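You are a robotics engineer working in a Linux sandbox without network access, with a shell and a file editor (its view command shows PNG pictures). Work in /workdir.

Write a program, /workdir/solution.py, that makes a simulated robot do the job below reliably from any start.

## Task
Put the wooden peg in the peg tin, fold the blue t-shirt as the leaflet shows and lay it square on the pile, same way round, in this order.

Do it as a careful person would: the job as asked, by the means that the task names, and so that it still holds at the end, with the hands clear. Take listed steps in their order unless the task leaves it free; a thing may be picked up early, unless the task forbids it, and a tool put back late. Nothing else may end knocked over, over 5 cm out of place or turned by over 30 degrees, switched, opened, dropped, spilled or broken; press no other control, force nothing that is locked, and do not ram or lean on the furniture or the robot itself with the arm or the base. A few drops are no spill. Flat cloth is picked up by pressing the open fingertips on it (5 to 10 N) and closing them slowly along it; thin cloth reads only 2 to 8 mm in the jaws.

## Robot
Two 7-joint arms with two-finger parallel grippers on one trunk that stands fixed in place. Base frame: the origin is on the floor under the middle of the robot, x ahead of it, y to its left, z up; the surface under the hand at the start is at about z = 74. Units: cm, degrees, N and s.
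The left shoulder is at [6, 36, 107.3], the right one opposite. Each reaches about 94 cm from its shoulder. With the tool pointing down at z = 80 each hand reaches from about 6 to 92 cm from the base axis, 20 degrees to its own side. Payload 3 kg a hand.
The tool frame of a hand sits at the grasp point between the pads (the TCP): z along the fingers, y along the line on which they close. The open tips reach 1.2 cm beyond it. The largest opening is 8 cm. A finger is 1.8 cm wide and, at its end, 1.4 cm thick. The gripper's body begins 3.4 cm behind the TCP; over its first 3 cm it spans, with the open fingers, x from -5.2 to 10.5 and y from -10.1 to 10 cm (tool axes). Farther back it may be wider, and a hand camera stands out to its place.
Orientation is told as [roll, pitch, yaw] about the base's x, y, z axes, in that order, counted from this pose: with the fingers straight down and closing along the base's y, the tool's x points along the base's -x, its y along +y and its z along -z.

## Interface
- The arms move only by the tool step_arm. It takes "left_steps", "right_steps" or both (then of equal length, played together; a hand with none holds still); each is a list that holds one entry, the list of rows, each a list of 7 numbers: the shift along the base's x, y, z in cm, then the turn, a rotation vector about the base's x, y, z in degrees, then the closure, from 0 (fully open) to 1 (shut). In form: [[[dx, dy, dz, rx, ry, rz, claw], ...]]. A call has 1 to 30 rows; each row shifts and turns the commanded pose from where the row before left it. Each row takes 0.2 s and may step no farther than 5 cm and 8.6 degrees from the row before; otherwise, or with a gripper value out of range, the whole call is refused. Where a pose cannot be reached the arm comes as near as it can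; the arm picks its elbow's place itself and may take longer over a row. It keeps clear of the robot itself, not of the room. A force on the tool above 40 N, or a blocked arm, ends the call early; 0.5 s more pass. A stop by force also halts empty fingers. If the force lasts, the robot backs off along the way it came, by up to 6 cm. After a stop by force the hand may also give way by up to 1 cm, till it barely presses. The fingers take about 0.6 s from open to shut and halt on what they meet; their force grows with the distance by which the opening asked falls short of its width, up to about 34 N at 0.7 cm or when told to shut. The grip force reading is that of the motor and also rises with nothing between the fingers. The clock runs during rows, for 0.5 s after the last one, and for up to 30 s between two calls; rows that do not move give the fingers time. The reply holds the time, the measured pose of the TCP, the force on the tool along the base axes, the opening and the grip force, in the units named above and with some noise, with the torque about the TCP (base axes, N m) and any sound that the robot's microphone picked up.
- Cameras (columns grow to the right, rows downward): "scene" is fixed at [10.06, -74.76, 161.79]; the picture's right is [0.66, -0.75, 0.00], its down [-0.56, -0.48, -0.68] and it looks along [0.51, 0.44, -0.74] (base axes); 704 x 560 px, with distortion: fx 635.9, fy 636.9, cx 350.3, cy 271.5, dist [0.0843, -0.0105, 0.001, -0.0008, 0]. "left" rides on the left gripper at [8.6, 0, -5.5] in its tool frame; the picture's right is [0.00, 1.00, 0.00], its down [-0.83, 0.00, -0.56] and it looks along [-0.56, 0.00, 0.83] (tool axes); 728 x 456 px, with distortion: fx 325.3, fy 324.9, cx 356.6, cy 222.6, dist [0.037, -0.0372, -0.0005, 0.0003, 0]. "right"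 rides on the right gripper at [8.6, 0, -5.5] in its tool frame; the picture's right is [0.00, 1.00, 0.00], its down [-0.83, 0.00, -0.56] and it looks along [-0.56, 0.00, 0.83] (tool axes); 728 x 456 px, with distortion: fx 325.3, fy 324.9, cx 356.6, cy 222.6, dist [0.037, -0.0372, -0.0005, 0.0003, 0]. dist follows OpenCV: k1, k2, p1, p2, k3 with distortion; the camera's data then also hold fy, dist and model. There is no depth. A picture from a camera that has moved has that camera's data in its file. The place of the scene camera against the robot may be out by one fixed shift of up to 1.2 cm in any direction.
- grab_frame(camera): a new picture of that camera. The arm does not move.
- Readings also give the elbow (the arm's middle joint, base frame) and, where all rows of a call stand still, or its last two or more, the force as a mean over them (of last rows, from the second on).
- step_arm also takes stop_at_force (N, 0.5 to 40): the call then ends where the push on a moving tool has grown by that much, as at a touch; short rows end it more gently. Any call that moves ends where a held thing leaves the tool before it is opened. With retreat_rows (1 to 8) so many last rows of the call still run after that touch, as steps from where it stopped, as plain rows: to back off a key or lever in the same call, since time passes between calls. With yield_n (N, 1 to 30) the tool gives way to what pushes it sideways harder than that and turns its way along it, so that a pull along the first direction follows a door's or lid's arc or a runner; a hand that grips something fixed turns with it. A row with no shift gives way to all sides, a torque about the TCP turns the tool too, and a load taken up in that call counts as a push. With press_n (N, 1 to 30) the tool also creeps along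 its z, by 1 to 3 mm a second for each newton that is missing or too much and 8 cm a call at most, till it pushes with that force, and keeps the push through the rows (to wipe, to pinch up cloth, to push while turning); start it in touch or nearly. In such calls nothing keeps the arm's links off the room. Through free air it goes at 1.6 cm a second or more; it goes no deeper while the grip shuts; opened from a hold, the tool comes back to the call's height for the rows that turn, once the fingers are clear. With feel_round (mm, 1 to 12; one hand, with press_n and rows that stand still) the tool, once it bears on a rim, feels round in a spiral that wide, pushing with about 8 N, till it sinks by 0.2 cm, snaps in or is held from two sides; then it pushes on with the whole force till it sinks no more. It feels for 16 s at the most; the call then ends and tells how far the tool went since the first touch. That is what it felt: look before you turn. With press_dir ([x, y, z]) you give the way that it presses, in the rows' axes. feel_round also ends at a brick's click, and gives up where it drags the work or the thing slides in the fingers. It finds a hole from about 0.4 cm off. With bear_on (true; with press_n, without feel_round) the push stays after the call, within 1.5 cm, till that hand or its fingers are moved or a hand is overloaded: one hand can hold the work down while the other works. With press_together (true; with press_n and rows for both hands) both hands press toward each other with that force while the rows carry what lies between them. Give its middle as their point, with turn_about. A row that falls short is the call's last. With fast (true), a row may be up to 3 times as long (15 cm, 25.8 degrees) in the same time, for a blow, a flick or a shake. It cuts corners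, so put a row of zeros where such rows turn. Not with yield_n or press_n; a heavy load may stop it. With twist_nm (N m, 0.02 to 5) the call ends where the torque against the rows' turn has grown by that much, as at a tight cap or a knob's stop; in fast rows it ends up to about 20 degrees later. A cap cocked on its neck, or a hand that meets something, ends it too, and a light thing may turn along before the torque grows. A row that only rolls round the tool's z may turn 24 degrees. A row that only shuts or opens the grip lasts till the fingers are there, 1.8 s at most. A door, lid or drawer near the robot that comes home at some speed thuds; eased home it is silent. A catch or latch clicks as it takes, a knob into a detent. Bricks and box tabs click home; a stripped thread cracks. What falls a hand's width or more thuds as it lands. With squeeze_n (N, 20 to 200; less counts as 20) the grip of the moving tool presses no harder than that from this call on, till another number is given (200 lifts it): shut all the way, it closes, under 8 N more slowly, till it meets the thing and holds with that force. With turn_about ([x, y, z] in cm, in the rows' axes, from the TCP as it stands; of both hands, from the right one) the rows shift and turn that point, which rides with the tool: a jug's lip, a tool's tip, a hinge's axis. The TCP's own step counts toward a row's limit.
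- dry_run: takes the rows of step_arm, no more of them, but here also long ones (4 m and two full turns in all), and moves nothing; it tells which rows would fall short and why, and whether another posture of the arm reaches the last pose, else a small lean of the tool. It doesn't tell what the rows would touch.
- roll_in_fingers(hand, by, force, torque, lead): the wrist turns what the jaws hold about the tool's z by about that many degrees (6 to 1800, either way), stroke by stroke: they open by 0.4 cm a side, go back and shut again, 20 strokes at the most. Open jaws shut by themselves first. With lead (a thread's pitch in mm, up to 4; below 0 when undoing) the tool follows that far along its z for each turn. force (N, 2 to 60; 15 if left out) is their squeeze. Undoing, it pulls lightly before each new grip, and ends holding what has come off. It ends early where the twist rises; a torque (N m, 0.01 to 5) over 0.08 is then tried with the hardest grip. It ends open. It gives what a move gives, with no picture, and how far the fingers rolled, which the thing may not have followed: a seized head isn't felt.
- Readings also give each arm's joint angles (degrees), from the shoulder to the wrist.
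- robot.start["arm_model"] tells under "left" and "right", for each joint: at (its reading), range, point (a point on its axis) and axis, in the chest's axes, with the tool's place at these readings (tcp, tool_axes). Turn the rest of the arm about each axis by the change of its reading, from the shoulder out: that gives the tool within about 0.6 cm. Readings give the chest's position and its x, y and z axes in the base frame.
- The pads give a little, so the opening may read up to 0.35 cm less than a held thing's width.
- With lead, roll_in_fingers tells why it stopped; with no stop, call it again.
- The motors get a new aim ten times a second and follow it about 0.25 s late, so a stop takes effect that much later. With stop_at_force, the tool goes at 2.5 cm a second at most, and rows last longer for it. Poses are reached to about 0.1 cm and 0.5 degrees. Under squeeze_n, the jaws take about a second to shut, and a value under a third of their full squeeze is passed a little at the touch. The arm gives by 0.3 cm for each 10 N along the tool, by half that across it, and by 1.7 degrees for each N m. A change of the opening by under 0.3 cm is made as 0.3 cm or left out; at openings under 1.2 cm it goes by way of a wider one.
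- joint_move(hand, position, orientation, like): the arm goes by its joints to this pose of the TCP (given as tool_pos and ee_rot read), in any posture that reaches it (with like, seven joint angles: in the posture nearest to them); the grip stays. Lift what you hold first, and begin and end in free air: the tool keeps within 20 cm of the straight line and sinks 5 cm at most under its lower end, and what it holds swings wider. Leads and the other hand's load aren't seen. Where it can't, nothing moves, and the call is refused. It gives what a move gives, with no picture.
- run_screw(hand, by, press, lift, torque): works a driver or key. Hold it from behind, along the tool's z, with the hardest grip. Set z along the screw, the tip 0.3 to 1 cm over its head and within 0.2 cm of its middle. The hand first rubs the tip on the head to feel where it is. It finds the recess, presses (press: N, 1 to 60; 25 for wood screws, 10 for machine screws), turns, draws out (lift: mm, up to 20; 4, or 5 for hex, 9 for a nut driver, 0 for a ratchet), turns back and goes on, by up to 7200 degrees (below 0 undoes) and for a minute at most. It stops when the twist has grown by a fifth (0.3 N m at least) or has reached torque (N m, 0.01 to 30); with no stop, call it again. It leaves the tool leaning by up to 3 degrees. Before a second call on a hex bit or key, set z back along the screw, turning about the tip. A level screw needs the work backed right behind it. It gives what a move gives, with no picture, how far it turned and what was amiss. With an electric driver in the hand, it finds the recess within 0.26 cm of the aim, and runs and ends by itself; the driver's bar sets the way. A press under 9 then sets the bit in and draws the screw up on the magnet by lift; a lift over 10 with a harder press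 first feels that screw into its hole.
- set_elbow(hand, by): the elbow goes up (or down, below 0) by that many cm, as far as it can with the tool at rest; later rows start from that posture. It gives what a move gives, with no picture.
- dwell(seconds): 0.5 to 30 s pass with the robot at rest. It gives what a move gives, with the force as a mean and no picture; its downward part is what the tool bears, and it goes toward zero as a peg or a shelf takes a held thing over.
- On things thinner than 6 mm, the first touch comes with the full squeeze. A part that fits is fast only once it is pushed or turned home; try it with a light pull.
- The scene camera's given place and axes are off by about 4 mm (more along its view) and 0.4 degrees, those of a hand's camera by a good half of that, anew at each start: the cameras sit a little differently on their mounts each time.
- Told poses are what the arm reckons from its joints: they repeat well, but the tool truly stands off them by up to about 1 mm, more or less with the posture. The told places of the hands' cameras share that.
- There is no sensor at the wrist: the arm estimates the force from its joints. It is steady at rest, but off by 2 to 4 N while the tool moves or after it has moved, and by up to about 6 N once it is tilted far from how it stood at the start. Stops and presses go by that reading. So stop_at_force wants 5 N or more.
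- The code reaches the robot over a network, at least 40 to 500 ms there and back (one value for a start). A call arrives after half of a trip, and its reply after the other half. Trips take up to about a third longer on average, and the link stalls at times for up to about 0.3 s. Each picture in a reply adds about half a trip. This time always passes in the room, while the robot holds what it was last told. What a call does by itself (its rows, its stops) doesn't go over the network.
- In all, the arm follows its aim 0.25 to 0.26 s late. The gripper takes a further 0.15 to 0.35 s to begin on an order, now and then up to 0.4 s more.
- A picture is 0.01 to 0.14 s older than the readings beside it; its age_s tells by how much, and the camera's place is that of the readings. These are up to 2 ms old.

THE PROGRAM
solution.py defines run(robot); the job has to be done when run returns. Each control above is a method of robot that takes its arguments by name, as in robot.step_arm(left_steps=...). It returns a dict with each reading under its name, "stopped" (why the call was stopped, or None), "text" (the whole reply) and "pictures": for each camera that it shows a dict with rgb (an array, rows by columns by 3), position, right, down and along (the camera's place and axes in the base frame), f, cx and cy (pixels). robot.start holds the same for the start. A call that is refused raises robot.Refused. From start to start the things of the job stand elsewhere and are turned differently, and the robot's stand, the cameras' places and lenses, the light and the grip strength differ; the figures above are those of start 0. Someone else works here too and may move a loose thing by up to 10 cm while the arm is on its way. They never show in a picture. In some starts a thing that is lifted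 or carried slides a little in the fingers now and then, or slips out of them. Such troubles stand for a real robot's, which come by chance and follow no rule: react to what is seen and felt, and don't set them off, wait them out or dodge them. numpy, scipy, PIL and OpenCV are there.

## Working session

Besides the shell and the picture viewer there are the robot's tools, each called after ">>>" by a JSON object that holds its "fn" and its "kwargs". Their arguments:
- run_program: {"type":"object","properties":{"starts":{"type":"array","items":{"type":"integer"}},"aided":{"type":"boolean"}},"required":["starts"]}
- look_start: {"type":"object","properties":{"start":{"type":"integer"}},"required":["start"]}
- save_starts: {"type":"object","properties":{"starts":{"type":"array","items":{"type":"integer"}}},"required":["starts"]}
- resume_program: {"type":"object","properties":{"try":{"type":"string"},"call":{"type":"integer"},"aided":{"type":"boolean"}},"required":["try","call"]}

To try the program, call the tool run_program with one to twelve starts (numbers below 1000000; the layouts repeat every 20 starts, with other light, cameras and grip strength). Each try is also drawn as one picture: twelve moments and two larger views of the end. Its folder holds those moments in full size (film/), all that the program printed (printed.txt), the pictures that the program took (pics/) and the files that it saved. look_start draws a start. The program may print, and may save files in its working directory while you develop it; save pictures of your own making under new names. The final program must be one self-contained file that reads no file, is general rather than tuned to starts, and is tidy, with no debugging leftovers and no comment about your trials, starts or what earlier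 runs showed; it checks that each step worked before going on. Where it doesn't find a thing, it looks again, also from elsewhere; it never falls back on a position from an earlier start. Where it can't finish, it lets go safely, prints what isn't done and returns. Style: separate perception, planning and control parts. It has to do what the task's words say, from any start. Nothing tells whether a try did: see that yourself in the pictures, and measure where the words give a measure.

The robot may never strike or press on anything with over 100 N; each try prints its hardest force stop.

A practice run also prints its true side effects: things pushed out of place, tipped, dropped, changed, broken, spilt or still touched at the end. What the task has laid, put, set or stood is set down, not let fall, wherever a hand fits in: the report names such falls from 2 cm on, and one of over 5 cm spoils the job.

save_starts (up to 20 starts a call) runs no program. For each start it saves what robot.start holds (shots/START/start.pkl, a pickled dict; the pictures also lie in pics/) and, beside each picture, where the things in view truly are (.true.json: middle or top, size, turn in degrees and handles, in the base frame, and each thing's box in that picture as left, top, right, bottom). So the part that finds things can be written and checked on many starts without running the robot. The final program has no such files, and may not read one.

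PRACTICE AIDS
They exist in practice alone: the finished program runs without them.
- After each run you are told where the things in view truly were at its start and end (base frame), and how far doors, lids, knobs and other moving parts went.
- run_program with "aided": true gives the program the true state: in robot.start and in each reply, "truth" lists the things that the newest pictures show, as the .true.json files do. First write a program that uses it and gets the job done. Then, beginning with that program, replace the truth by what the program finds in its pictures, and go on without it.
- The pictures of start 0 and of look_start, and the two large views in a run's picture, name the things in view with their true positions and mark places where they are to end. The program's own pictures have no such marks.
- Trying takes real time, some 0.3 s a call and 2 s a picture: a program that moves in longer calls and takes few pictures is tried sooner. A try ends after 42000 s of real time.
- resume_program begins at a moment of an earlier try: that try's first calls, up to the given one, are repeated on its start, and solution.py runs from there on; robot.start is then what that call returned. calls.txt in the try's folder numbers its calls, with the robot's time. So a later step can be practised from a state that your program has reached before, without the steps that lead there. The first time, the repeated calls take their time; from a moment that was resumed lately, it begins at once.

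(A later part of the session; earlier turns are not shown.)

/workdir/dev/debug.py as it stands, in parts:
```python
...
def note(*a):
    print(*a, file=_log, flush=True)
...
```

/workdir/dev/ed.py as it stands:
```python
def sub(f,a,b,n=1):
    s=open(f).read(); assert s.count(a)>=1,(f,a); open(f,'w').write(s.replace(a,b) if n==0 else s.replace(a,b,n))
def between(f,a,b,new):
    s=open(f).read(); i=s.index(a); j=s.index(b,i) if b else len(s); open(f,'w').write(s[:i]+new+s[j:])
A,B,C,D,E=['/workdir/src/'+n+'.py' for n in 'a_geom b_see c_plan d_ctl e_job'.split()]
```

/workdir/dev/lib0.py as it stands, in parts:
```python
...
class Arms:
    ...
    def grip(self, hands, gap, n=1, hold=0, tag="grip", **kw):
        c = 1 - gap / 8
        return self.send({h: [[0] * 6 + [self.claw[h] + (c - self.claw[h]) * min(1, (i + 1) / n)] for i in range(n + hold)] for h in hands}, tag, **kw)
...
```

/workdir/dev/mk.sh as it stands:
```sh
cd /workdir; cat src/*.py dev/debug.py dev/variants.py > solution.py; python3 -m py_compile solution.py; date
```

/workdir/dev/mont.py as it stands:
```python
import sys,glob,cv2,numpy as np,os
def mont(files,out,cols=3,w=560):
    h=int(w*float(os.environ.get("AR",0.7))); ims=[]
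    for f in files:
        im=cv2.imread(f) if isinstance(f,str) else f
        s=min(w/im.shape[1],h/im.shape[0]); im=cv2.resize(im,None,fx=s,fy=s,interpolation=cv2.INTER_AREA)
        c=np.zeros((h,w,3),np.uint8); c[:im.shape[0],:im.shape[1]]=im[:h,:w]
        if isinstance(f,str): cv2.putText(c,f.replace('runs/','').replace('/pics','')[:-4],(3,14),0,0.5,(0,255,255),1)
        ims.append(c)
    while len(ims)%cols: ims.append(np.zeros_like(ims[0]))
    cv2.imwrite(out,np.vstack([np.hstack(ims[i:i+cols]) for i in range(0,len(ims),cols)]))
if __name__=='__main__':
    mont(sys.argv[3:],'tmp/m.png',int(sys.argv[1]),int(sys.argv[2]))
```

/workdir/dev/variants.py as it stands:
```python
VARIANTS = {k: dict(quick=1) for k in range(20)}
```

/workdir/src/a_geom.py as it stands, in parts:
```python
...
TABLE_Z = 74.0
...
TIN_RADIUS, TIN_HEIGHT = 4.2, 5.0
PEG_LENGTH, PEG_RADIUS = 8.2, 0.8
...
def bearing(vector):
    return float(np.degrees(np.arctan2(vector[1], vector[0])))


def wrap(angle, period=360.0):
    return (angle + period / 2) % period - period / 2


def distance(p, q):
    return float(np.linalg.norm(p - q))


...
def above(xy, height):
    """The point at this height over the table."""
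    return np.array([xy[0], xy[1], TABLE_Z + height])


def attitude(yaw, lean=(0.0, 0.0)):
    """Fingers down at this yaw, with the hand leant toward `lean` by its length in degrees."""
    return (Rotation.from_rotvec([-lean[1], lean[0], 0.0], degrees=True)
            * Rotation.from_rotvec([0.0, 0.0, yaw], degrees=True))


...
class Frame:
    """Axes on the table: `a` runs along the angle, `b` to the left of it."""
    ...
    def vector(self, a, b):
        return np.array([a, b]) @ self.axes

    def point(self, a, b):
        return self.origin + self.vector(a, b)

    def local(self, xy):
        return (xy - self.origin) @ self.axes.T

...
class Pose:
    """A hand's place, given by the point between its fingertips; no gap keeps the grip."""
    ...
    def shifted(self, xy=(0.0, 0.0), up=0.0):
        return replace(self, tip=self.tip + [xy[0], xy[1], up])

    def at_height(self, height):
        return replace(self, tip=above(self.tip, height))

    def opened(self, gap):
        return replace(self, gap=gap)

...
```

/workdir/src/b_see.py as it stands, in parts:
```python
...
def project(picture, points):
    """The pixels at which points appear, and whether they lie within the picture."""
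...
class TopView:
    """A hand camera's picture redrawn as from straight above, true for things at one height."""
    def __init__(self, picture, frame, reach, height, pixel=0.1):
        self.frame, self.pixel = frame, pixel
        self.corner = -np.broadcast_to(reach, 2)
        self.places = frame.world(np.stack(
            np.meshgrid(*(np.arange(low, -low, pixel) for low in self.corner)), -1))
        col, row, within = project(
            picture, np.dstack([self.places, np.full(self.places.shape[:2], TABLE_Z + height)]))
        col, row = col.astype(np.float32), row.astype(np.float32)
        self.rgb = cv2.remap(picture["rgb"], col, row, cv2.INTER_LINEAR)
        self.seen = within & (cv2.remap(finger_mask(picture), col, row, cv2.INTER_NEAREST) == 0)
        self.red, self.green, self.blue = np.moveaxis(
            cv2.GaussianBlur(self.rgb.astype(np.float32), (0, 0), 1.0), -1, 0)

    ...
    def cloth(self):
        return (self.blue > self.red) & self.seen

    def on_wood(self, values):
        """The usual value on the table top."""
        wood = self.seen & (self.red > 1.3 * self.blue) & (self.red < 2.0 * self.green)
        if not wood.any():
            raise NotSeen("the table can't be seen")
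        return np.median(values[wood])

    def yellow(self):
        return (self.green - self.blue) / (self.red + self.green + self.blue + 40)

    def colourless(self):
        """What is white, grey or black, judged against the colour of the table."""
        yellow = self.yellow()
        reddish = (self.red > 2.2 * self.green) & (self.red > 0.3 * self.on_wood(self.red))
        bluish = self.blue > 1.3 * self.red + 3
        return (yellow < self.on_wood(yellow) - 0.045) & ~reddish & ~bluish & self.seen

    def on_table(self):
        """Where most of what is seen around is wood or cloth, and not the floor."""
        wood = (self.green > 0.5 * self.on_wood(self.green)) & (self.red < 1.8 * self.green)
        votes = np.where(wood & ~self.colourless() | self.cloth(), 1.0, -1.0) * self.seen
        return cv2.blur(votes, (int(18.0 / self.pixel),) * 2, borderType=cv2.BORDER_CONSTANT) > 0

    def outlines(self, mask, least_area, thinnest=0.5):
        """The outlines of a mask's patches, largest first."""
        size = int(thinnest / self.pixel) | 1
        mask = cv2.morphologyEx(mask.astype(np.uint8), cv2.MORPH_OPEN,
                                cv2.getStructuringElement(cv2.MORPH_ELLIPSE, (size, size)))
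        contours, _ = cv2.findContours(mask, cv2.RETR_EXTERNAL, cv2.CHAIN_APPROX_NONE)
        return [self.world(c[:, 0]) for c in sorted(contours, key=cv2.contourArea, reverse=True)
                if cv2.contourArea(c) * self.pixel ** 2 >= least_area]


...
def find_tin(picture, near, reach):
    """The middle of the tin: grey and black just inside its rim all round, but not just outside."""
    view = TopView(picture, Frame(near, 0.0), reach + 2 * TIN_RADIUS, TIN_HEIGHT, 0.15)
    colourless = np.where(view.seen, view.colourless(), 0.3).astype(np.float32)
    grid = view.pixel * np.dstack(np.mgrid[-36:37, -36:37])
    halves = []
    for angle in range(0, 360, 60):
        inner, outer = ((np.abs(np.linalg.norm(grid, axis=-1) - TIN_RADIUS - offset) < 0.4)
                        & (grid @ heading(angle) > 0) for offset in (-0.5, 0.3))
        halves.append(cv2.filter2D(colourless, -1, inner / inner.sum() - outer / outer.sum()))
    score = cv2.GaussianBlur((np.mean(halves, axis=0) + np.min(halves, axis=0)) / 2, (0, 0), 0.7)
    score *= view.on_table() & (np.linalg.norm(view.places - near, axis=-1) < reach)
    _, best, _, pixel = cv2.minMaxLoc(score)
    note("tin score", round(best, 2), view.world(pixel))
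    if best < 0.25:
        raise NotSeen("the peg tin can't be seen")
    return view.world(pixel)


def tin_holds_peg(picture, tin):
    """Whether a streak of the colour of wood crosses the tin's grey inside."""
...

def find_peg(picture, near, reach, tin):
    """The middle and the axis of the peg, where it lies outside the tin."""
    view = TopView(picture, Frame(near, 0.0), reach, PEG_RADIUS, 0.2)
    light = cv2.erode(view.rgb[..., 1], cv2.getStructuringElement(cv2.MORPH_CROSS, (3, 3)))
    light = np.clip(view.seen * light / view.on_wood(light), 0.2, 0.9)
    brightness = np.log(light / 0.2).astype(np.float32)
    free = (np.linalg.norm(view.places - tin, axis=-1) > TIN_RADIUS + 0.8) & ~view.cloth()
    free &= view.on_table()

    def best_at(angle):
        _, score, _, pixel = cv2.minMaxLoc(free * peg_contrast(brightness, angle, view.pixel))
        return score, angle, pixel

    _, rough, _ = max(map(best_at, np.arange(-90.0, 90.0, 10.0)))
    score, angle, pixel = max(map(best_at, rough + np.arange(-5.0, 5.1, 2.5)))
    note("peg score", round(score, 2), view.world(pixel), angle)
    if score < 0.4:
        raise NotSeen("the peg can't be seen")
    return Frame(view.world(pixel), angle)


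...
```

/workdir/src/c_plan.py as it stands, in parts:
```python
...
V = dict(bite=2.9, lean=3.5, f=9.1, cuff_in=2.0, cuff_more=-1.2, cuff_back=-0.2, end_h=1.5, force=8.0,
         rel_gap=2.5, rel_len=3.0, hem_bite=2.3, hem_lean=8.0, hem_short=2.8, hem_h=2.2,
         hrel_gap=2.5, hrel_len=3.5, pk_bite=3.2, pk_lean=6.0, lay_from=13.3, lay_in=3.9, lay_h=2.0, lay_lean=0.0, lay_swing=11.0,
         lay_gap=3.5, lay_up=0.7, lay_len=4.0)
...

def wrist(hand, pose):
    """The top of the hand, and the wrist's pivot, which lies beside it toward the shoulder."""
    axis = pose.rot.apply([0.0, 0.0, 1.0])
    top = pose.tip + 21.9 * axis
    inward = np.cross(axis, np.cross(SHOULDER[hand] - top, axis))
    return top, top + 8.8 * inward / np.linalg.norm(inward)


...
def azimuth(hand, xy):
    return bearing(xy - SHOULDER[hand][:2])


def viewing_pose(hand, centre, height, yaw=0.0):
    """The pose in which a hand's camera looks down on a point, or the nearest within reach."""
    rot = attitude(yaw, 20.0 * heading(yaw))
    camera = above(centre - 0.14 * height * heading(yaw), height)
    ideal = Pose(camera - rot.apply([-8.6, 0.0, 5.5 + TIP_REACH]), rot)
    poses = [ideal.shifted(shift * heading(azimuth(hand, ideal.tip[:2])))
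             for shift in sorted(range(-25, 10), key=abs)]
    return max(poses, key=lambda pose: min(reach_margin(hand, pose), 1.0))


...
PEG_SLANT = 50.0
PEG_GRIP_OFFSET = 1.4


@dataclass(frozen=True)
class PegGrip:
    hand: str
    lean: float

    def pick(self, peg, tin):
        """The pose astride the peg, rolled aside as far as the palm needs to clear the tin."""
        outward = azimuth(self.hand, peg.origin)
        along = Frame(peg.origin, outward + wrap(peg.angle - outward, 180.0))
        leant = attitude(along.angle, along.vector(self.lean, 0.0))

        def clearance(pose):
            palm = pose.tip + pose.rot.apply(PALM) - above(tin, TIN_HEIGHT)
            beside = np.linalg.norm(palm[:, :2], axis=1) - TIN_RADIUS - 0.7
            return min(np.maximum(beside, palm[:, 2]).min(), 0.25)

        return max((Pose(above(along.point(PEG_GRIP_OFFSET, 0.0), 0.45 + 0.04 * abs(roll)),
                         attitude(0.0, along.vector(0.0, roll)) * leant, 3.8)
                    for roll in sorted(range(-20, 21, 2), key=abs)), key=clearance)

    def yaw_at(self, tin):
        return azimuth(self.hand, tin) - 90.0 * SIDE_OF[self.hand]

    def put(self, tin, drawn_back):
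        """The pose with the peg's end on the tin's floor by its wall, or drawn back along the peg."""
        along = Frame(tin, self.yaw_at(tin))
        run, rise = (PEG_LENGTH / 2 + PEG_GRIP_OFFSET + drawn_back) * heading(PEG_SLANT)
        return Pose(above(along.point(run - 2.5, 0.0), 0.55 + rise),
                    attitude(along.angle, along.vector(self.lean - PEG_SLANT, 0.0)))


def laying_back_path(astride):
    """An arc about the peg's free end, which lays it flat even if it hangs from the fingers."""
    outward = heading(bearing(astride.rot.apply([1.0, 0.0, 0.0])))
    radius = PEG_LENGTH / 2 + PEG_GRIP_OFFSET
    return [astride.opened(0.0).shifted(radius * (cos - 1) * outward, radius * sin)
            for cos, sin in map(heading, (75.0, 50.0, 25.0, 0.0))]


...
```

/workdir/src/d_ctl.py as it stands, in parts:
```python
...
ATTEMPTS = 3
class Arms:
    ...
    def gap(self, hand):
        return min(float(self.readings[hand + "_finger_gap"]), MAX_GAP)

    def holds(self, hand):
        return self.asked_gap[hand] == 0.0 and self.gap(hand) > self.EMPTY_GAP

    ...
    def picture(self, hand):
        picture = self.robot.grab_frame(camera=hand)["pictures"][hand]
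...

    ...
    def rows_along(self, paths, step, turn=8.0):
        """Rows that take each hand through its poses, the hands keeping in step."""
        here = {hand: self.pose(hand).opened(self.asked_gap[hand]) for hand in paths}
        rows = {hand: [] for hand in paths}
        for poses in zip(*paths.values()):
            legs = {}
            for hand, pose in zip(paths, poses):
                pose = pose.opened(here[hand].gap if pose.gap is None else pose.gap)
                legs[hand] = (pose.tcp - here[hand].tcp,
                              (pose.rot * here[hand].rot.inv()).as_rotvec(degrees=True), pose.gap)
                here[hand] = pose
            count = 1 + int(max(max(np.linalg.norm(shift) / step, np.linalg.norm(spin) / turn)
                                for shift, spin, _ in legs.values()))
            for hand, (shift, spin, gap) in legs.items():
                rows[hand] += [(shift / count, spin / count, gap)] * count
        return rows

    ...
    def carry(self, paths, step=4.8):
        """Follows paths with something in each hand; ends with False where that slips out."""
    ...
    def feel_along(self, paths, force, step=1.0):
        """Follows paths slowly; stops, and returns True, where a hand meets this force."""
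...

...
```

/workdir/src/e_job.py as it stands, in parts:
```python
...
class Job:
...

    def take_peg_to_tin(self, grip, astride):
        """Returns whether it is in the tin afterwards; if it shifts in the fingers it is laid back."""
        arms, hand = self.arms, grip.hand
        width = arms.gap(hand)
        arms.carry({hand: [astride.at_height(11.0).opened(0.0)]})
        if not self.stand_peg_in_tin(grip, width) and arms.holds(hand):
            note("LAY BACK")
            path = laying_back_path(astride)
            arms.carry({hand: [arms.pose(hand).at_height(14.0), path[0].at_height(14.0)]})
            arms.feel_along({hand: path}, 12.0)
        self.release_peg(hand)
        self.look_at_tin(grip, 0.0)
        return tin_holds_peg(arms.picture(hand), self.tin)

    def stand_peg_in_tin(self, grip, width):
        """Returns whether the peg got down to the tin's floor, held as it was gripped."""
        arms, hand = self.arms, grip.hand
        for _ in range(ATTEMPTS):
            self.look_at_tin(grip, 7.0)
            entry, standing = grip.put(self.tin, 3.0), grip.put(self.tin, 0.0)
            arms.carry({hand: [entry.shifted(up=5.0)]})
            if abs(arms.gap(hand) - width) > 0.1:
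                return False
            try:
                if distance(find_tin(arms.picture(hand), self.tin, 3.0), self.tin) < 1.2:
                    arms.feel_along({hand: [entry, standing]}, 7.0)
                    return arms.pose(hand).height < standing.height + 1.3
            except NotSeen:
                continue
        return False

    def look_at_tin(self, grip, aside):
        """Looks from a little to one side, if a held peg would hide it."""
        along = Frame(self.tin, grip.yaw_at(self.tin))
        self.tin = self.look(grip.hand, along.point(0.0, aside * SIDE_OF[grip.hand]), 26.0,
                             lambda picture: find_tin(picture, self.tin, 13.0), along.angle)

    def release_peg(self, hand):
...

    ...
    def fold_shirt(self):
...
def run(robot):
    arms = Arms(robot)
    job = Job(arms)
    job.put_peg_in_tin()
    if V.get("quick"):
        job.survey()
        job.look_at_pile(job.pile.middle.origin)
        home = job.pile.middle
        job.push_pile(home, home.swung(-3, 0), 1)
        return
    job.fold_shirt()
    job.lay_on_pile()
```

View /workdir/tmp/m.png

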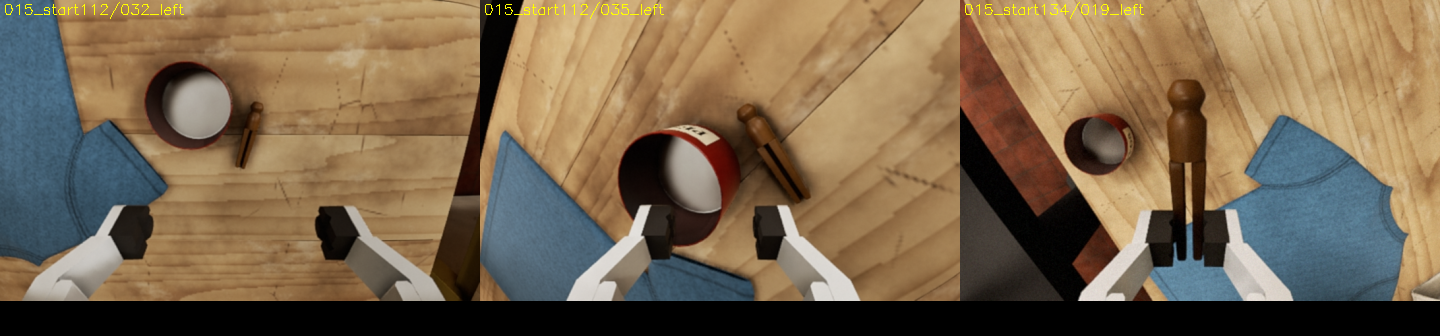

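```bash
cd /workdir && PYTHONPATH=dev python3 - <<'X'
from ed import *
between(B,"def find_peg(","    def best_at",'''def find_peg(picture, near, reach, tin):
    """The middle and the axis of the peg, where it lies outside the tin."""
    view = TopView(picture, Frame(near, 0.0), reach, PEG_RADIUS, 0.2)
    light = cv2.erode(view.rgb[..., 1], cv2.getStructuringElement(cv2.MORPH_CROSS, (3, 3)))
    light = np.clip(view.seen * light / view.on_wood(light), 0.2, 0.9)
    light[view.cloth() | view.behind_tin(tin)] = 0.9
    brightness = np.log(light / 0.2).astype(np.float32)
    free = view.on_table()

''')
sub(B,"        self.frame, self.pixel = frame, pixel\n","        self.frame, self.pixel, self.height = frame, pixel, height\n        self.eye = np.asarray(picture[\"position\"])\n")
sub(B,"    def outlines(self",'''    def behind_tin(self, tin):
        """What the tin hides."""
        hidden, eye_height = np.zeros_like(self.seen), self.eye[2] - TABLE_Z
        for height in np.linspace(0.0, TIN_HEIGHT, 6):
            scale = (eye_height - height) / (eye_height - self.height)
            passed = self.eye[:2] + scale * (self.places - self.eye[:2])
            hidden |= np.linalg.norm(passed - tin, axis=-1) < TIN_RADIUS + 0.7
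        return hidden

    def outlines(self''')
between(C,"    def pick(self, peg, tin):","    def yaw_at",'''    def pick(self, peg, tin):
        """The pose astride the peg, rolled and shifted aside as far as it takes to clear the tin."""
        outward = azimuth(self.hand, peg.origin)
        along = Frame(peg.origin, outward + wrap(peg.angle - outward, 180.0))
        leant = attitude(along.angle, along.vector(self.lean, 0.0))
        away = -np.sign(along.local(tin)[1])

        def clearance(pose):
            points = pose.tip + pose.rot.apply(HAND_UNDERSIDE) - above(tin, TIN_HEIGHT)
            beside = np.linalg.norm(points[:, :2], axis=1) - TIN_RADIUS - 0.3
            return min(np.maximum(beside, points[:, 2]).min(), 0.25)

        return max((Pose(above(along.point(PEG_GRIP_OFFSET, away * shift), 0.45 + 0.04 * roll),
                         attitude(0.0, along.vector(0.0, away * roll)) * leant, PEG_GAP)
                    for roll in range(0, 21, 2) for shift in (0.0, 0.4, 0.8, 1.2)), key=clearance)

''')
between(C,"PALM =","\n\ndef wrist","")
sub(C,"PEG_GRIP_OFFSET = 1.4\n",'''PEG_GRIP_OFFSET = 1.4
PEG_GAP = 3.8
# Points of the palm and of the outsides of the fingers, as places from the fingertips.
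HAND_UNDERSIDE = np.array(
    [(x, y, 4.6) for x in (-2.5, 0.0, 2.5) for y in np.linspace(-10.4, 10.4, 21)]
    + [(x, side * (PEG_GAP / 2 + 1.4), 0.5) for x in (-0.9, 0.9) for side in (-1, 1)])
''')
sub(C,"def viewing_pose(",'''def turn_between(hand, start, goal):
    """The rotation vector between two poses, the way round that doesn't wind the wrist up."""
    twists = [wrap(bearing(pose.rot.apply([1.0, 0.0, 0.0])) - azimuth(hand, pose.tip[:2]))
              for pose in (start, goal)]
    turn = (goal.rot * start.rot.inv()).as_rotvec(degrees=True)
    if abs(turn[2]) > 60.0 and abs(twists[1] - twists[0] - turn[2]) > 180.0:
        return turn * (1 - 360.0 / np.linalg.norm(turn))
    return turn


def viewing_pose(''')
sub(D,'''(pose.tcp - here[hand].tcp,
                              (pose.rot * here[hand].rot.inv()).as_rotvec(degrees=True), pose.gap)''','''pose.tcp - here[hand].tcp, turn_between(hand, here[hand], pose), pose.gap''')
between(E,"    def take_peg_to_tin","    def look_at_tin",'''    def take_peg_to_tin(self, grip, astride):
        """Returns whether it is in the tin afterwards; if it shifts in the fingers it is laid back."""
        arms, hand = self.arms, grip.hand
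        width = arms.gap(hand)
        if not arms.carry({hand: [astride.at_height(9.0).opened(0.0)]}, 2.0):
            return False
        if not self.stand_peg_in_tin(grip, width) and arms.holds(hand):
            note("LAY BACK")
            path = laying_back_path(astride)
            arms.carry({hand: [arms.pose(hand).at_height(13.0), path[0].at_height(13.0)]})
            arms.feel_along({hand: path}, 12.0)
        self.release_peg(hand)
        self.look_at_tin(grip, 0.0)
        return tin_holds_peg(arms.picture(hand), self.tin)

    def stand_peg_in_tin(self, grip, width):
        """Returns whether the peg got down to the tin's floor, held as it was gripped."""
        arms, hand = self.arms, grip.hand
        for _ in range(ATTEMPTS):
            arms.carry({hand: [grip.put(self.tin, 3.0).at_height(12.0)]})
            if abs(arms.gap(hand) - width) > 0.1:
                return False
            try:
                self.tin = find_tin(arms.picture(hand), self.tin, 2.5)
            except NotSeen:
                self.look_at_tin(grip, 7.0)
                continue
            entry, standing = grip.put(self.tin, 3.0), grip.put(self.tin, 0.0)
            arms.feel_along({hand: [entry.shifted(up=2.5), entry, standing]}, 7.0)
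            return arms.pose(hand).height < standing.height + 1.3
        return False

''')
X
sed -i "s/\"left joints\", \"right joints\"/\"head pan\", \"stops so far\"/" dev/debug.py; sh dev/mk.sh
cat > dev/t_peg2.py <<'E'
import sys,glob,json,re,os,numpy as np,cv2
sys.path.insert(0,'/workdir'); sys.path.insert(0,'/workdir/dev'); os.chdir('/workdir/tmp'); import solution as S
os.chdir('/workdir'); log=[]; S.note=lambda *a:log.append(a)
def load(f,gap):
    p=json.load(open(f[:-3]+'json')); p['rgb']=np.ascontiguousarray(cv2.imread(f)[:,:,::-1]); p['gap']=gap; return p
def peg(f,gap,near,reach,tin,ref):
    try: S.find_peg(load(f,gap),np.array(near),reach,np.array(tin))
    except S.NotSeen: pass
    return '%.2f/%.1f/%.0f'%(log[-1][1],S.distance(log[-1][2],np.array(ref[:2])),S.wrap(log[-1][3]-ref[2],180))
if __name__=='__main__':
  for d in sorted(glob.glob('runs/01[35]_start*')):
    t=open(d+'/log.txt').read()
    tin=np.array(re.findall(r'tin score \S+ \[(.*?)\]',t)[0].split(),float)
    m=re.findall(r'peg score \S+ \[(.*?)\] (\S+)',t)[1]; ref=[*map(float,m[0].split()),float(m[1])]
    fs=[f for f in sorted(glob.glob(d+'/pics/*.png')) if '/000_' not in f]
    print(d[14:],peg(fs[1],8,(49,14),36,tin,ref),peg(fs[2],8,ref[:2],18,tin,ref),peg(fs[3],3.8,ref[:2],8,tin,ref),'tin',*re.findall(r'tin score (\S+)',t)[:5])
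  P='runs/015_start112/pics/'; r=(52,17.5,-15); T=(48.2,11.4)
  print(peg(P+'027_left.png',8,(49,14),36,T,r),peg(P+'032_left.png',8,r[:2],18,T,r),peg(P+'035_left.png',3.8,r[:2],8,T,r))
E
python3 dev/t_peg2.py; python3 - <<'E'
import pickle,glob,numpy as np
S=set()
for f in glob.glob('/workdir/shots/*/start.pkl'):
    s=pickle.load(open(f,'rb')); m=s['arm_model']['left']
    j=m['joints'] if 'joints' in m else m
    S.add((tuple(np.round(s['chest position'])) if 'chest position' in s else str(s.get('chest'))[:40],))
print(len(glob.glob('/workdir/shots/*')),S)
E
```

```text
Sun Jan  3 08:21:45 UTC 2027
0 1.20/0.3/0 1.05/0.0/0 0.90/0.6/0 tin 0.64 0.51 0.42 0.45
1 0.83/0.3/-2 0.85/0.0/0 0.99/0.2/2 tin 0.53 0.74 0.56 0.53
10 1.03/0.2/0 1.04/0.0/0 0.99/0.2/0 tin 0.66 0.66 0.68 0.52
12 0.89/0.2/2 0.88/0.0/0 0.64/0.2/0 tin 0.67 0.58 0.24 0.58 0.29
16 0.78/0.2/-2 0.90/0.0/0 1.01/0.4/-2 tin 0.51 0.59 0.45 0.63
18 0.89/0.3/0 1.01/0.0/0 0.95/0.0/0 tin 0.64 0.65 0.59 0.65
2 0.56/0.3/-5 0.65/0.0/0 0.69/0.0/-2 tin 0.61 0.75 0.73 0.67
3 0.71/0.2/0 0.75/0.0/0 0.83/0.2/-2 tin 0.56 0.67 0.62 0.71
4 0.88/0.6/0 0.94/0.0/0 0.88/0.0/-2 tin 0.72 0.59 0.38 0.6
5 0.74/0.2/0 0.75/0.0/0 0.72/0.0/0 tin 0.53 0.59 0.62 0.43
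6 0.69/0.2/0 0.76/0.0/0 0.74/0.2/0 tin 0.65 0.62 0.61 0.6
9 0.94/0.2/2 0.97/0.0/0 1.04/0.2/2 tin 0.48 0.73 0.59 0.59
100 1.12/0.2/0 1.07/0.0/0 1.10/0.2/-2 tin 0.59 0.54 0.39 0.55
103 0.68/0.2/0 0.75/0.0/0 0.74/0.4/0 tin 0.65 0.65 0.6 0.4 0.63
109 1.01/0.4/0 1.00/0.0/0 1.05/0.4/0 tin 0.62 0.63 0.5 0.69
110 0.98/0.2/0 1.03/0.0/0 1.02/0.3/-2 tin 0.62 0.62 0.38 0.61
112 0.80/0.2/5 0.82/0.0/0 0.72/0.2/0 tin 0.68 0.61 0.47 0.67 0.66
114 0.63/0.6/0 0.75/0.0/0 0.70/0.2/0 tin 0.6 0.44 0.46 0.43
115 0.80/0.3/0 0.83/0.0/0 0.66/0.3/-2 tin 0.49 0.42 0.23 0.45 0.26
116 0.71/0.2/0 0.88/0.0/0 1.01/0.2/2 tin 0.62
117 0.77/0.4/0 0.83/0.0/0 0.75/0.2/2 tin 0.57 0.71 0.52 0.6
119 0.77/0.2/0 0.72/0.0/0 0.69/0.4/0 tin 0.75 0.69 0.4 0.6
134 0.72/0.0/0 0.80/0.0/0 0.69/0.4/0 tin 0.64 0.19 0.28 0.37 0.16
137 0.80/0.3/0 0.86/0.0/0 0.70/0.0/2 tin 0.59 0.72 0.52 0.63
0.89/0.4/2 0.84/0.4/2 -0.00/11.3/-80
20 {((np.float64(0.0), np.float64(0.0), np.float64(107.0)),)}
```

```bash
cd /workdir && cat > dev/t_tin2.py <<'E'
from t_peg2 import *
from mont import mont
ims=[]
for d,tin,ix in (('015_start134',(41.1,20.1),(4,5,6,7)),('015_start115',(42.7,26.7),(5,)),('013_start12',(48.4,11.3),(5,)),('015_start100',(49.2,19),(5,)),('013_start2',None,())):
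    fs=[f for f in sorted(glob.glob('runs/'+d+'/pics/*.png')) if '/000_' not in f]
    for i in ix:
        v=S.TopView(load(fs[i],1.4),S.Frame(np.array(tin),0),8.0,5.0)
        g=lambda m: np.dstack([np.clip(m,0,255).astype(np.uint8)]*3)
        ims.append(np.vstack([v.rgb[:,:,::-1],g(v.colourless()*200+v.seen*50),g(200*v.yellow()/v.on_wood(v.yellow()))]))
os.environ['AR']='3'; mont(ims,'tmp/m.png',7,160)
E
PYTHONPATH=dev python3 dev/t_tin2.py
```

```text
Traceback (most recent call last):
  File "/workdir/dev/t_tin2.py", line 1, in <module>
    from t_peg2 import *
  File "/workdir/dev/t_peg2.py", line 1, in <module>
    import sys,glob,json,re,os,numpy as np,cv2
ModuleNotFoundError: No module named 'cv2'
```

View /workdir/tmp/m.png

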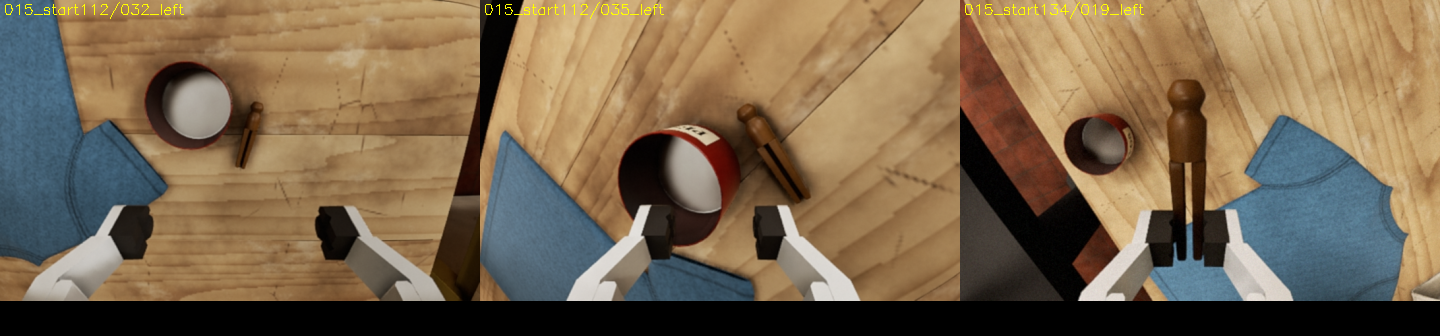

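```bash
cd /workdir && rm tmp/m.png; python3 dev/t_tin2.py
```

```text
(no output)
```

View /workdir/tmp/m.png

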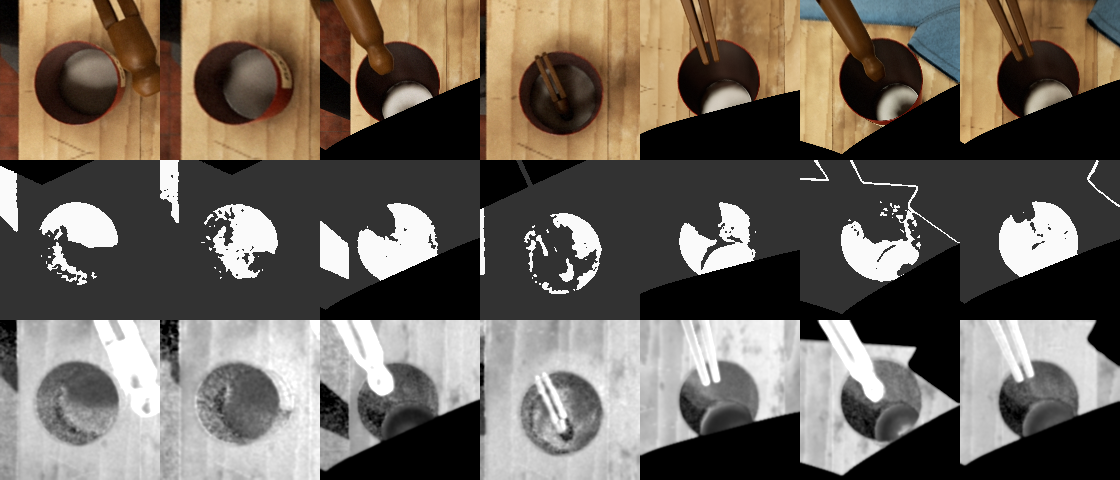

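```bash
cd /workdir && (cd dev; python3 - <<'X'
from ed import *
sub(B,'''    colourless = np.where(view.seen, view.colourless(), 0.3).astype(np.float32)
''','''    grey = np.clip((0.95 - view.yellow() / view.on_wood(view.yellow())) / 0.3, 0.0, 1.0)
    grey = np.where(view.seen, grey * (view.blue < 1.3 * view.red + 3), 0.3).astype(np.float32)
''')
sub(B,"cv2.filter2D(colourless, -1, inner","cv2.filter2D(grey, -1, inner")
X
); sh dev/mk.sh; cat > dev/t_tin2.py <<'E'
from t_peg2 import *
def tin(p,near,reach):
    try: S.find_tin(p,np.array(near,float),reach)
    except S.NotSeen: pass
    return log[-1][1:]
for d in sorted(glob.glob('runs/01[345]_start*')):
    t=open(d+'/log.txt').read()
    fs=[f for f in sorted(glob.glob(d+'/pics/*.png')) if '/000_' not in f]
    ev=re.findall(r'(tin score|peg score|tin share) \S+ ?\[?([-0-9. ]*)',t)
    out=[]
    for i,(k,pos) in enumerate(ev[:9]):
        if k!='tin score': continue
        ref=np.array(pos.split(),float); p=load(fs[i],8 if i<3 else 1.4)
        if i==0:
            s,x=tin(p,(49,14),38)
            q=dict(p); q['rgb']=p['rgb'].copy(); c,r,_=S.project(p,S.above(ref,3)); cv2.circle(q['rgb'],(int(c),int(r)),48,np.median(p['rgb'][100:300,300:450].reshape(-1,3),axis=0).tolist(),-1)
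            out.append('F%.2f'%tin(q,(49,14),38)[0])
        else: s,x=tin(p,ref,13)
        out.append('%.2f/%.1f'%(s,S.distance(x,ref)))
    print(d[14:],*out,end=' | ')
E
python3 dev/t_tin2.py | sed 's/0\././g'
```

```text
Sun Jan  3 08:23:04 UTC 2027
0 F.10 .82/.1 .83/.1 .58/.1 .77/.1 | 1 F.08 .63/.0 .76/.1 .59/.1 .77/.1 | 10 F.08 .78/.0 .75/.1 .62/.1 .75/.1 | 12 F.07 .77/.0 .71/.1 .56/.2 .71/.1 .54/.2 .74/.1 | 16 F.12 .60/.0 .77/.1 .57/.3 .75/.1 | 18 F.06 .66/.0 .76/.1 .67/.1 .77/.1 | 2 F.08 .60/.1 .70/.1 .54/.1 .73/.1 | 3 F.09 .65/.0 .62/.1 .46/.1 .66/.1 | 4 F.06 .79/.0 .79/.1 .27/.3 .78/.1 | 5 F.08 .68/.0 .77/.1 .67/.1 .72/.1 | 6 F.13 .61/.0 .72/.1 .67/.1 .72/.1 | 9 F.08 .57/.2 .63/.1 .63/.1 .63/.1 | 0 F.10 .82/.1 .83/.1 .59/.1 .77/.1 | 1 F.07 .62/.0 .76/.1 .60/.1 .78/.1 | 11 F.10 .69/.0 .61/.1 .54/.1 .60/.1 | 13 F.23 .49/.3 .67/.1 .55/.1 .66/.1 | 14 F.16 .75/.0 .74/.2 .72/.2 .53/.1 .70/.3 .74/.1 | 17 F.10 .66/.0 .62/.1 .58/.1 .65/.1 | 3 F.09 .63/.0 .61/.1 .46/.1 .64/.1 | 4 F.06 .77/.2 .79/.1 .25/.3 .79/.1 | 5 F.07 .68/.1 .75/.1 .68/.1 .73/.1 | 6 F.13 .61/.0 .72/.1 .66/.1 .70/.1 | 7 F.09 .57/.2 .55/.1 .52/.3 .65/.1 | 8 F.12 .60/.2 .62/.1 .38/.1 .67/.1 | 100 F.10 .79/.0 .74/.1 .47/.1 .76/.1 | 103 F.10 .61/.0 .61/.2 .73/.1 | 109 F.07 .63/.2 .69/.1 .51/.1 .68/.1 | 110 F.06 .77/.1 .82/.1 .48/.1 .75/.1 | 112 F.07 .78/.0 .77/.1 .75/.1 .79/.1 | 114 F.22 .73/.1 .73/.1 .36/.1 .69/.1 | 115 F.11 .76/.2 .72/.1 .46/.1 .74/.1 .47/.1 .68/.1 | 116 F.10 .67/.0 | 117 F.08 .66/.2 .66/.1 .47/.1 .69/.1 | 119 F.10 .77/.1 .80/.1 .47/.1 .75/.1 | 134 F.09 .76/.1 .71/.1 .72/.2 .31/.1 .72/.2 .72/.1 | 137 F.09 .70/.0 .61/.1 .42/.3 .67/.1 | 
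```

```bash
cd /workdir && (cd dev; python3 - <<'X'
from ed import *
sub(B,"if best < 0.25:","if best < 0.3:")
sub(C,"    def put(self, tin, drawn_back):",'''    def hover(self, tin):
        """The pose over the tin from which the camera sees its rim past the peg."""
        along = Frame(tin, self.yaw_at(tin))
        return Pose(above(along.point(2.5, 0.0), 11.5), attitude(along.angle, along.vector(-14.0, 0.0)))

    def put(self, tin, drawn_back):''')
sub(E,"grip.put(self.tin, 3.0).at_height(12.0)","grip.hover(self.tin)")
sub(E,"astride.at_height(9.0).opened(0.0)]}, 2.0)","astride.at_height(11.0).opened(0.0)]}, 2.0)")
between(E,'    if V.get("quick"):',"    job.fold_shirt()",'''    if V.get("quick"):
        return
''')
X
); sh dev/mk.sh
```

```text
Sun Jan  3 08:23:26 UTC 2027
```

>>> {"fn": "run_program", "kwargs": {"starts": [112,116,17,132,152,154,157,120,135,141,145,148], "aided": true}}

```text
start 112: the program ran to its end; ended at 28 s after 20 calls; force stops 0; side effects: none; picture: runs/016_start112/film.png
truly, at the start (base frame, cm): wooden peg middle [50.8, 20.5, 74.8], turned -100.0 degrees; peg tin middle [48.4, 11.3, 76.5], turned -138.0 degrees; blue t-shirt middle [50.1, -19.4, 74.2], its own corners (two of the hem, then the upper outer ends) [[28.2, -37.7, 74.2], [25.8, -4.5, 74.2], [59.8, 6.6, 74.3], [63.4, -43.8, 74.3]], the middle of its top edge [70.3, -18.0, 74.2], 100% lying open; t-shirt leaflet middle [82.6, -49.5, 87.3], turned -86.0 degrees; folded blue t-shirt middle [51.7, -59.1, 77.1], turned -80.0 degrees
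truly, at the end (base frame, cm): wooden peg middle [48.4, 11.5, 77.4], turned 150.0 degrees; peg tin middle [48.5, 11.6, 76.5], turned -138.0 degrees; blue t-shirt middle [50.1, -19.4, 74.2], its own corners (two of the hem, then the upper outer ends) [[28.2, -37.7, 74.2], [25.8, -4.5, 74.2], [59.8, 6.6, 74.3], [63.4, -43.8, 74.3]], the middle of its top edge [70.3, -18.0, 74.2], 100% lying open

start 116: the program ran to its end; ended at 32 s after 20 calls; force stops 0; side effects: none; picture: runs/016_start116/film.png
truly, at the start (base frame, cm): wooden peg middle [45.5, 19.9, 74.8], turned 160.0 degrees; peg tin middle [57.4, 2.2, 76.5], turned 166.0 degrees; blue t-shirt middle [62.9, -25.6, 74.2], its own corners (two of the hem, then the upper outer ends) [[40.3, -43.0, 74.2], [39.2, -9.7, 74.2], [73.6, 0.1, 74.3], [75.2, -50.4, 74.3]], the middle of its top edge [83.2, -24.9, 74.2], 100% lying open; folded blue t-shirt middle [56.4, -65.6, 77.1], turned -100.0 degrees; folded blue t-shirt middle [57.4, -65.8, 75.0], turned -103.0 degrees
truly, at the end (base frame, cm): wooden peg middle [57.4, 2.3, 77.3], turned -38.0 degrees; peg tin middle [57.4, 2.3, 76.5], turned 166.0 degrees; blue t-shirt middle [62.9, -25.6, 74.2], its own corners (two of the hem, then the upper outer ends) [[40.3, -43.0, 74.2], [39.2, -9.7, 74.2], [73.6, 0.1, 74.3], [75.2, -50.4, 74.3]], the middle of its top edge [83.2, -24.9, 74.2], 100% lying open

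start 17: the program ran to its end; ended at 56 s after 29 calls; force stops 0; side effects: none; picture: runs/016_start17/film.png
truly, at the start (base frame, cm): wooden peg middle [47.3, 23.9, 74.8], turned -23.0 degrees; peg tin middle [58.8, 26.1, 76.5], turned 62.0 degrees; blue t-shirt middle [47.1, -10.4, 74.2], its own corners (two of the hem, then the upper outer ends) [[25.5, -29.1, 74.2], [22.6, 4.1, 74.2], [56.3, 15.7, 74.3], [60.8, -34.6, 74.3]], the middle of its top edge [67.3, -8.6, 74.2], 100% lying open
truly, at the end (base frame, cm): wooden peg middle [59.0, 26.3, 77.4], turned 172.0 degrees; peg tin middle [59.0, 26.8, 76.5], turned 62.0 degrees; blue t-shirt middle [47.1, -10.4, 74.2], its own corners (two of the hem, then the upper outer ends) [[25.5, -29.1, 74.2], [22.6, 4.1, 74.2], [56.3, 15.7, 74.3], [60.8, -34.6, 74.3]], the middle of its top edge [67.3, -8.6, 74.2], 100% lying open

start 132: the program ran to its end; ended at 31 s after 20 calls; force stops 0; side effects: none; picture: runs/016_start132/film.png
truly, at the start (base frame, cm): wooden peg middle [50.8, 20.4, 74.8], turned -100.0 degrees; peg tin middle [48.4, 11.3, 76.5], turned -138.0 degrees; blue t-shirt middle [50.1, -19.5, 74.2], its own corners (two of the hem, then the upper outer ends) [[28.2, -37.7, 74.2], [25.8, -4.5, 74.2], [59.8, 6.5, 74.3], [63.3, -43.8, 74.3]], the middle of its top edge [70.3, -18.0, 74.2], 100% lying open; folded blue t-shirt middle [51.7, -59.1, 77.1], turned -80.0 degrees; t-shirt leaflet middle [82.6, -49.6, 87.3], turned -86.0 degrees; folded blue t-shirt middle [52.8, -57.9, 75.0], turned -82.0 degrees
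truly, at the end (base frame, cm): wooden peg middle [48.5, 11.3, 77.4], turned 149.0 degrees; peg tin middle [48.5, 11.5, 76.5], turned -138.0 degrees; blue t-shirt middle [50.1, -19.5, 74.2], its own corners (two of the hem, then the upper outer ends) [[28.2, -37.7, 74.2], [25.8, -4.5, 74.2], [59.8, 6.5, 74.3], [63.3, -43.8, 74.3]], the middle of its top edge [70.3, -18.0, 74.2], 100% lying open

start 152: the program ran to its end; ended at 29 s after 20 calls; force stops 0; side effects: none; picture: runs/016_start152/film.png
truly, at the start (base frame, cm): wooden peg middle [50.8, 20.5, 74.8], turned -100.0 degrees; peg tin middle [48.4, 11.3, 76.5], turned -138.0 degrees; blue t-shirt middle [50.1, -19.4, 74.2], its own corners (two of the hem, then the upper outer ends) [[28.2, -37.7, 74.2], [25.8, -4.5, 74.2], [59.8, 6.6, 74.3], [63.4, -43.8, 74.3]], the middle of its top edge [70.3, -18.0, 74.2], 100% lying open; t-shirt leaflet middle [82.6, -49.5, 87.3], turned -86.0 degrees
truly, at the end (base frame, cm): wooden peg middle [48.8, 11.7, 77.4], turned 150.0 degrees; peg tin middle [48.6, 11.9, 76.5], turned -138.0 degrees; blue t-shirt middle [50.1, -19.4, 74.2], its own corners (two of the hem, then the upper outer ends) [[28.2, -37.7, 74.2], [25.8, -4.5, 74.2], [59.8, 6.6, 74.3], [63.4, -43.8, 74.3]], the middle of its top edge [70.3, -18.0, 74.2], 100% lying open

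start 154: the program ran to its end; ended at 36 s after 20 calls; force stops 0; side effects: none; picture: runs/016_start154/film.png
truly, at the start (base frame, cm): wooden peg middle [50.1, 22.2, 74.8], turned 172.0 degrees; peg tin middle [41.1, 20.1, 76.5], turned 55.0 degrees; blue t-shirt middle [58.6, -14.6, 74.2], its own corners (two of the hem, then the upper outer ends) [[37.0, -33.2, 74.2], [34.1, 0.0, 74.2], [67.9, 11.5, 74.3], [72.2, -38.8, 74.3]], the middle of its top edge [78.8, -12.9, 74.2], 100% lying open
truly, at the end (base frame, cm): wooden peg middle [40.9, 20.0, 77.6], turned 157.0 degrees; peg tin middle [41.3, 20.9, 76.5], turned 55.0 degrees; blue t-shirt middle [58.6, -14.6, 74.2], its own corners (two of the hem, then the upper outer ends) [[37.0, -33.2, 74.2], [34.1, 0.0, 74.2], [67.9, 11.5, 74.3], [72.2, -38.8, 74.3]], the middle of its top edge [78.8, -12.9, 74.2], 100% lying open

start 157: the program ran to its end; ended at 32 s after 20 calls; force stops 0; side effects: none; picture: runs/016_start157/film.png
truly, at the start (base frame, cm): wooden peg middle [47.3, 24.0, 74.8], turned -23.0 degrees; peg tin middle [58.8, 26.2, 76.5], turned 62.0 degrees; blue t-shirt middle [47.1, -10.4, 74.2], its own corners (two of the hem, then the upper outer ends) [[25.5, -29.1, 74.2], [22.6, 4.1, 74.2], [56.3, 15.7, 74.3], [60.8, -34.5, 74.3]], the middle of its top edge [67.3, -8.6, 74.2], 100% lying open
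truly, at the end (base frame, cm): wooden peg middle [58.2, 25.5, 77.6], turned 170.0 degrees; peg tin middle [58.9, 26.4, 76.5], turned 62.0 degrees; blue t-shirt middle [47.1, -10.4, 74.2], its own corners (two of the hem, then the upper outer ends) [[25.5, -29.1, 74.2], [22.6, 4.1, 74.2], [56.3, 15.7, 74.3], [60.8, -34.5, 74.3]], the middle of its top edge [67.3, -8.6, 74.2], 100% lying open

start 120: the program ran to its end; ended at 30 s after 20 calls; force stops 0; side effects: none; picture: runs/016_start120/film.png
truly, at the start (base frame, cm): wooden peg middle [58.9, 17.7, 74.8], turned 1.0 degrees; peg tin middle [49.2, 19.0, 76.5], turned 58.0 degrees; blue t-shirt middle [55.1, -14.5, 74.2], its own corners (two of the hem, then the upper outer ends) [[33.2, -32.7, 74.2], [30.8, 0.5, 74.2], [64.8, 11.5, 74.3], [68.3, -38.8, 74.3]], the middle of its top edge [75.3, -13.0, 74.2], 100% lying open; folded blue t-shirt middle [48.2, -51.1, 77.1], turned -99.0 degrees; folded blue t-shirt middle [49.2, -51.4, 75.0], turned -101.0 degrees; t-shirt leaflet middle [87.1, -52.2, 87.3], turned -93.0 degrees
truly, at the end (base frame, cm): wooden peg middle [49.1, 19.2, 77.3], turned -15.0 degrees; peg tin middle [49.3, 19.2, 76.5], turned 58.0 degrees; blue t-shirt middle [55.1, -14.5, 74.2], its own corners (two of the hem, then the upper outer ends) [[33.2, -32.7, 74.2], [30.8, 0.5, 74.2], [64.8, 11.5, 74.3], [68.3, -38.8, 74.3]], the middle of its top edge [75.3, -13.0, 74.2], 100% lying open; folded blue t-shirt middle [48.2, -51.1, 77.1], turned -99.0 degrees; folded blue t-shirt middle [49.2, -51.4, 75.0], turned -101.0 degrees

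start 135: the program ran to its end; ended at 34 s after 20 calls; force stops 0; side effects: none; picture: runs/016_start135/film.png
truly, at the start (base frame, cm): wooden peg middle [33.9, 16.9, 74.8], turned 93.0 degrees; peg tin middle [42.7, 26.7, 76.5], turned 179.0 degrees; blue t-shirt middle [50.1, -19.4, 74.2], its own corners (two of the hem, then the upper outer ends) [[28.2, -37.7, 74.2], [25.8, -4.5, 74.2], [59.8, 6.6, 74.3], [63.4, -43.8, 74.3]], the middle of its top edge [70.3, -18.0, 74.2], 100% lying open
truly, at the end (base frame, cm): wooden peg middle [42.7, 26.8, 77.3], turned -11.0 degrees; peg tin middle [42.8, 26.8, 76.5], turned 179.0 degrees; blue t-shirt middle [50.1, -19.4, 74.2], its own corners (two of the hem, then the upper outer ends) [[28.2, -37.7, 74.2], [25.8, -4.5, 74.2], [59.8, 6.6, 74.3], [63.4, -43.8, 74.3]], the middle of its top edge [70.3, -18.0, 74.2], 100% lying open

start 141: the program ran to its end; ended at 30 s after 20 calls; force stops 0; side effects: none; picture: runs/016_start141/film.png
truly, at the start (base frame, cm): wooden peg middle [31.2, 8.4, 74.8], turned -30.0 degrees; peg tin middle [68.1, 12.4, 76.5], turned 160.0 degrees; blue t-shirt middle [46.6, -19.9, 74.2], its own corners (two of the hem, then the upper outer ends) [[24.5, -38.0, 74.2], [22.5, -4.8, 74.2], [56.5, 5.9, 74.3], [59.6, -44.4, 74.3]], the middle of its top edge [66.9, -18.7, 74.2], 100% lying open; folded blue t-shirt middle [51.8, -62.7, 77.1], turned -69.0 degrees; folded blue t-shirt middle [52.6, -61.8, 75.0], turned -72.0 degrees
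truly, at the end (base frame, cm): wooden peg middle [68.3, 12.3, 77.3], turned -20.0 degrees; peg tin middle [68.1, 12.4, 76.5], turned 160.0 degrees; blue t-shirt middle [46.6, -19.9, 74.2], its own corners (two of the hem, then the upper outer ends) [[24.5, -38.0, 74.2], [22.5, -4.8, 74.2], [56.5, 5.9, 74.3], [59.6, -44.4, 74.3]], the middle of its top edge [66.9, -18.7, 74.2], 100% lying open

start 145: the program ran to its end; ended at 32 s after 20 calls; force stops 0; side effects: none; picture: runs/016_start145/film.png
truly, at the start (base frame, cm): wooden peg middle [41.2, 13.2, 74.8], turned -68.0 degrees; peg tin middle [59.4, 16.8, 76.5], turned 139.0 degrees; blue t-shirt middle [57.3, -21.3, 74.2], its own corners (two of the hem, then the upper outer ends) [[35.3, -39.4, 74.2], [33.2, -6.2, 74.2], [67.2, 4.6, 74.3], [70.4, -45.8, 74.3]], the middle of its top edge [77.6, -20.1, 74.2], 100% lying open; folded blue t-shirt middle [47.8, -64.3, 77.1], turned -91.0 degrees; folded blue t-shirt middle [48.8, -64.1, 75.0], turned -93.0 degrees
truly, at the end (base frame, cm): wooden peg middle [59.1, 17.0, 77.4], turned 155.0 degrees; peg tin middle [59.4, 17.1, 76.5], turned 139.0 degrees; blue t-shirt middle [57.3, -21.3, 74.2], its own corners (two of the hem, then the upper outer ends) [[35.3, -39.4, 74.2], [33.2, -6.2, 74.2], [67.2, 4.6, 74.3], [70.4, -45.8, 74.3]], the middle of its top edge [77.6, -20.1, 74.2], 100% lying open

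start 148: the program ran to its end; ended at 29 s after 20 calls; force stops 0; side effects: none; picture: runs/016_start148/film.png
truly, at the start (base frame, cm): wooden peg middle [33.5, 1.8, 74.8], turned 20.0 degrees; peg tin middle [68.3, 11.5, 76.5], turned -154.0 degrees; blue t-shirt middle [52.1, -24.7, 74.2], its own corners (two of the hem, then the upper outer ends) [[29.8, -42.3, 74.2], [28.2, -9.1, 74.2], [62.4, 1.1, 74.3], [64.7, -49.3, 74.3]], the middle of its top edge [72.4, -23.7, 74.2], 100% lying open; folded blue t-shirt middle [47.4, -64.2, 77.1], turned -69.0 degrees; folded blue t-shirt middle [48.3, -63.3, 75.0], turned -72.0 degrees
truly, at the end (base frame, cm): wooden peg middle [68.2, 11.6, 77.3], turned -14.0 degrees; peg tin middle [68.3, 11.5, 76.5], turned -154.0 degrees; blue t-shirt middle [52.1, -24.7, 74.2], its own corners (two of the hem, then the upper outer ends) [[29.8, -42.3, 74.2], [28.2, -9.1, 74.2], [62.4, 1.1, 74.3], [64.7, -49.3, 74.3]], the middle of its top edge [72.4, -23.7, 74.2], 100% lying open
```

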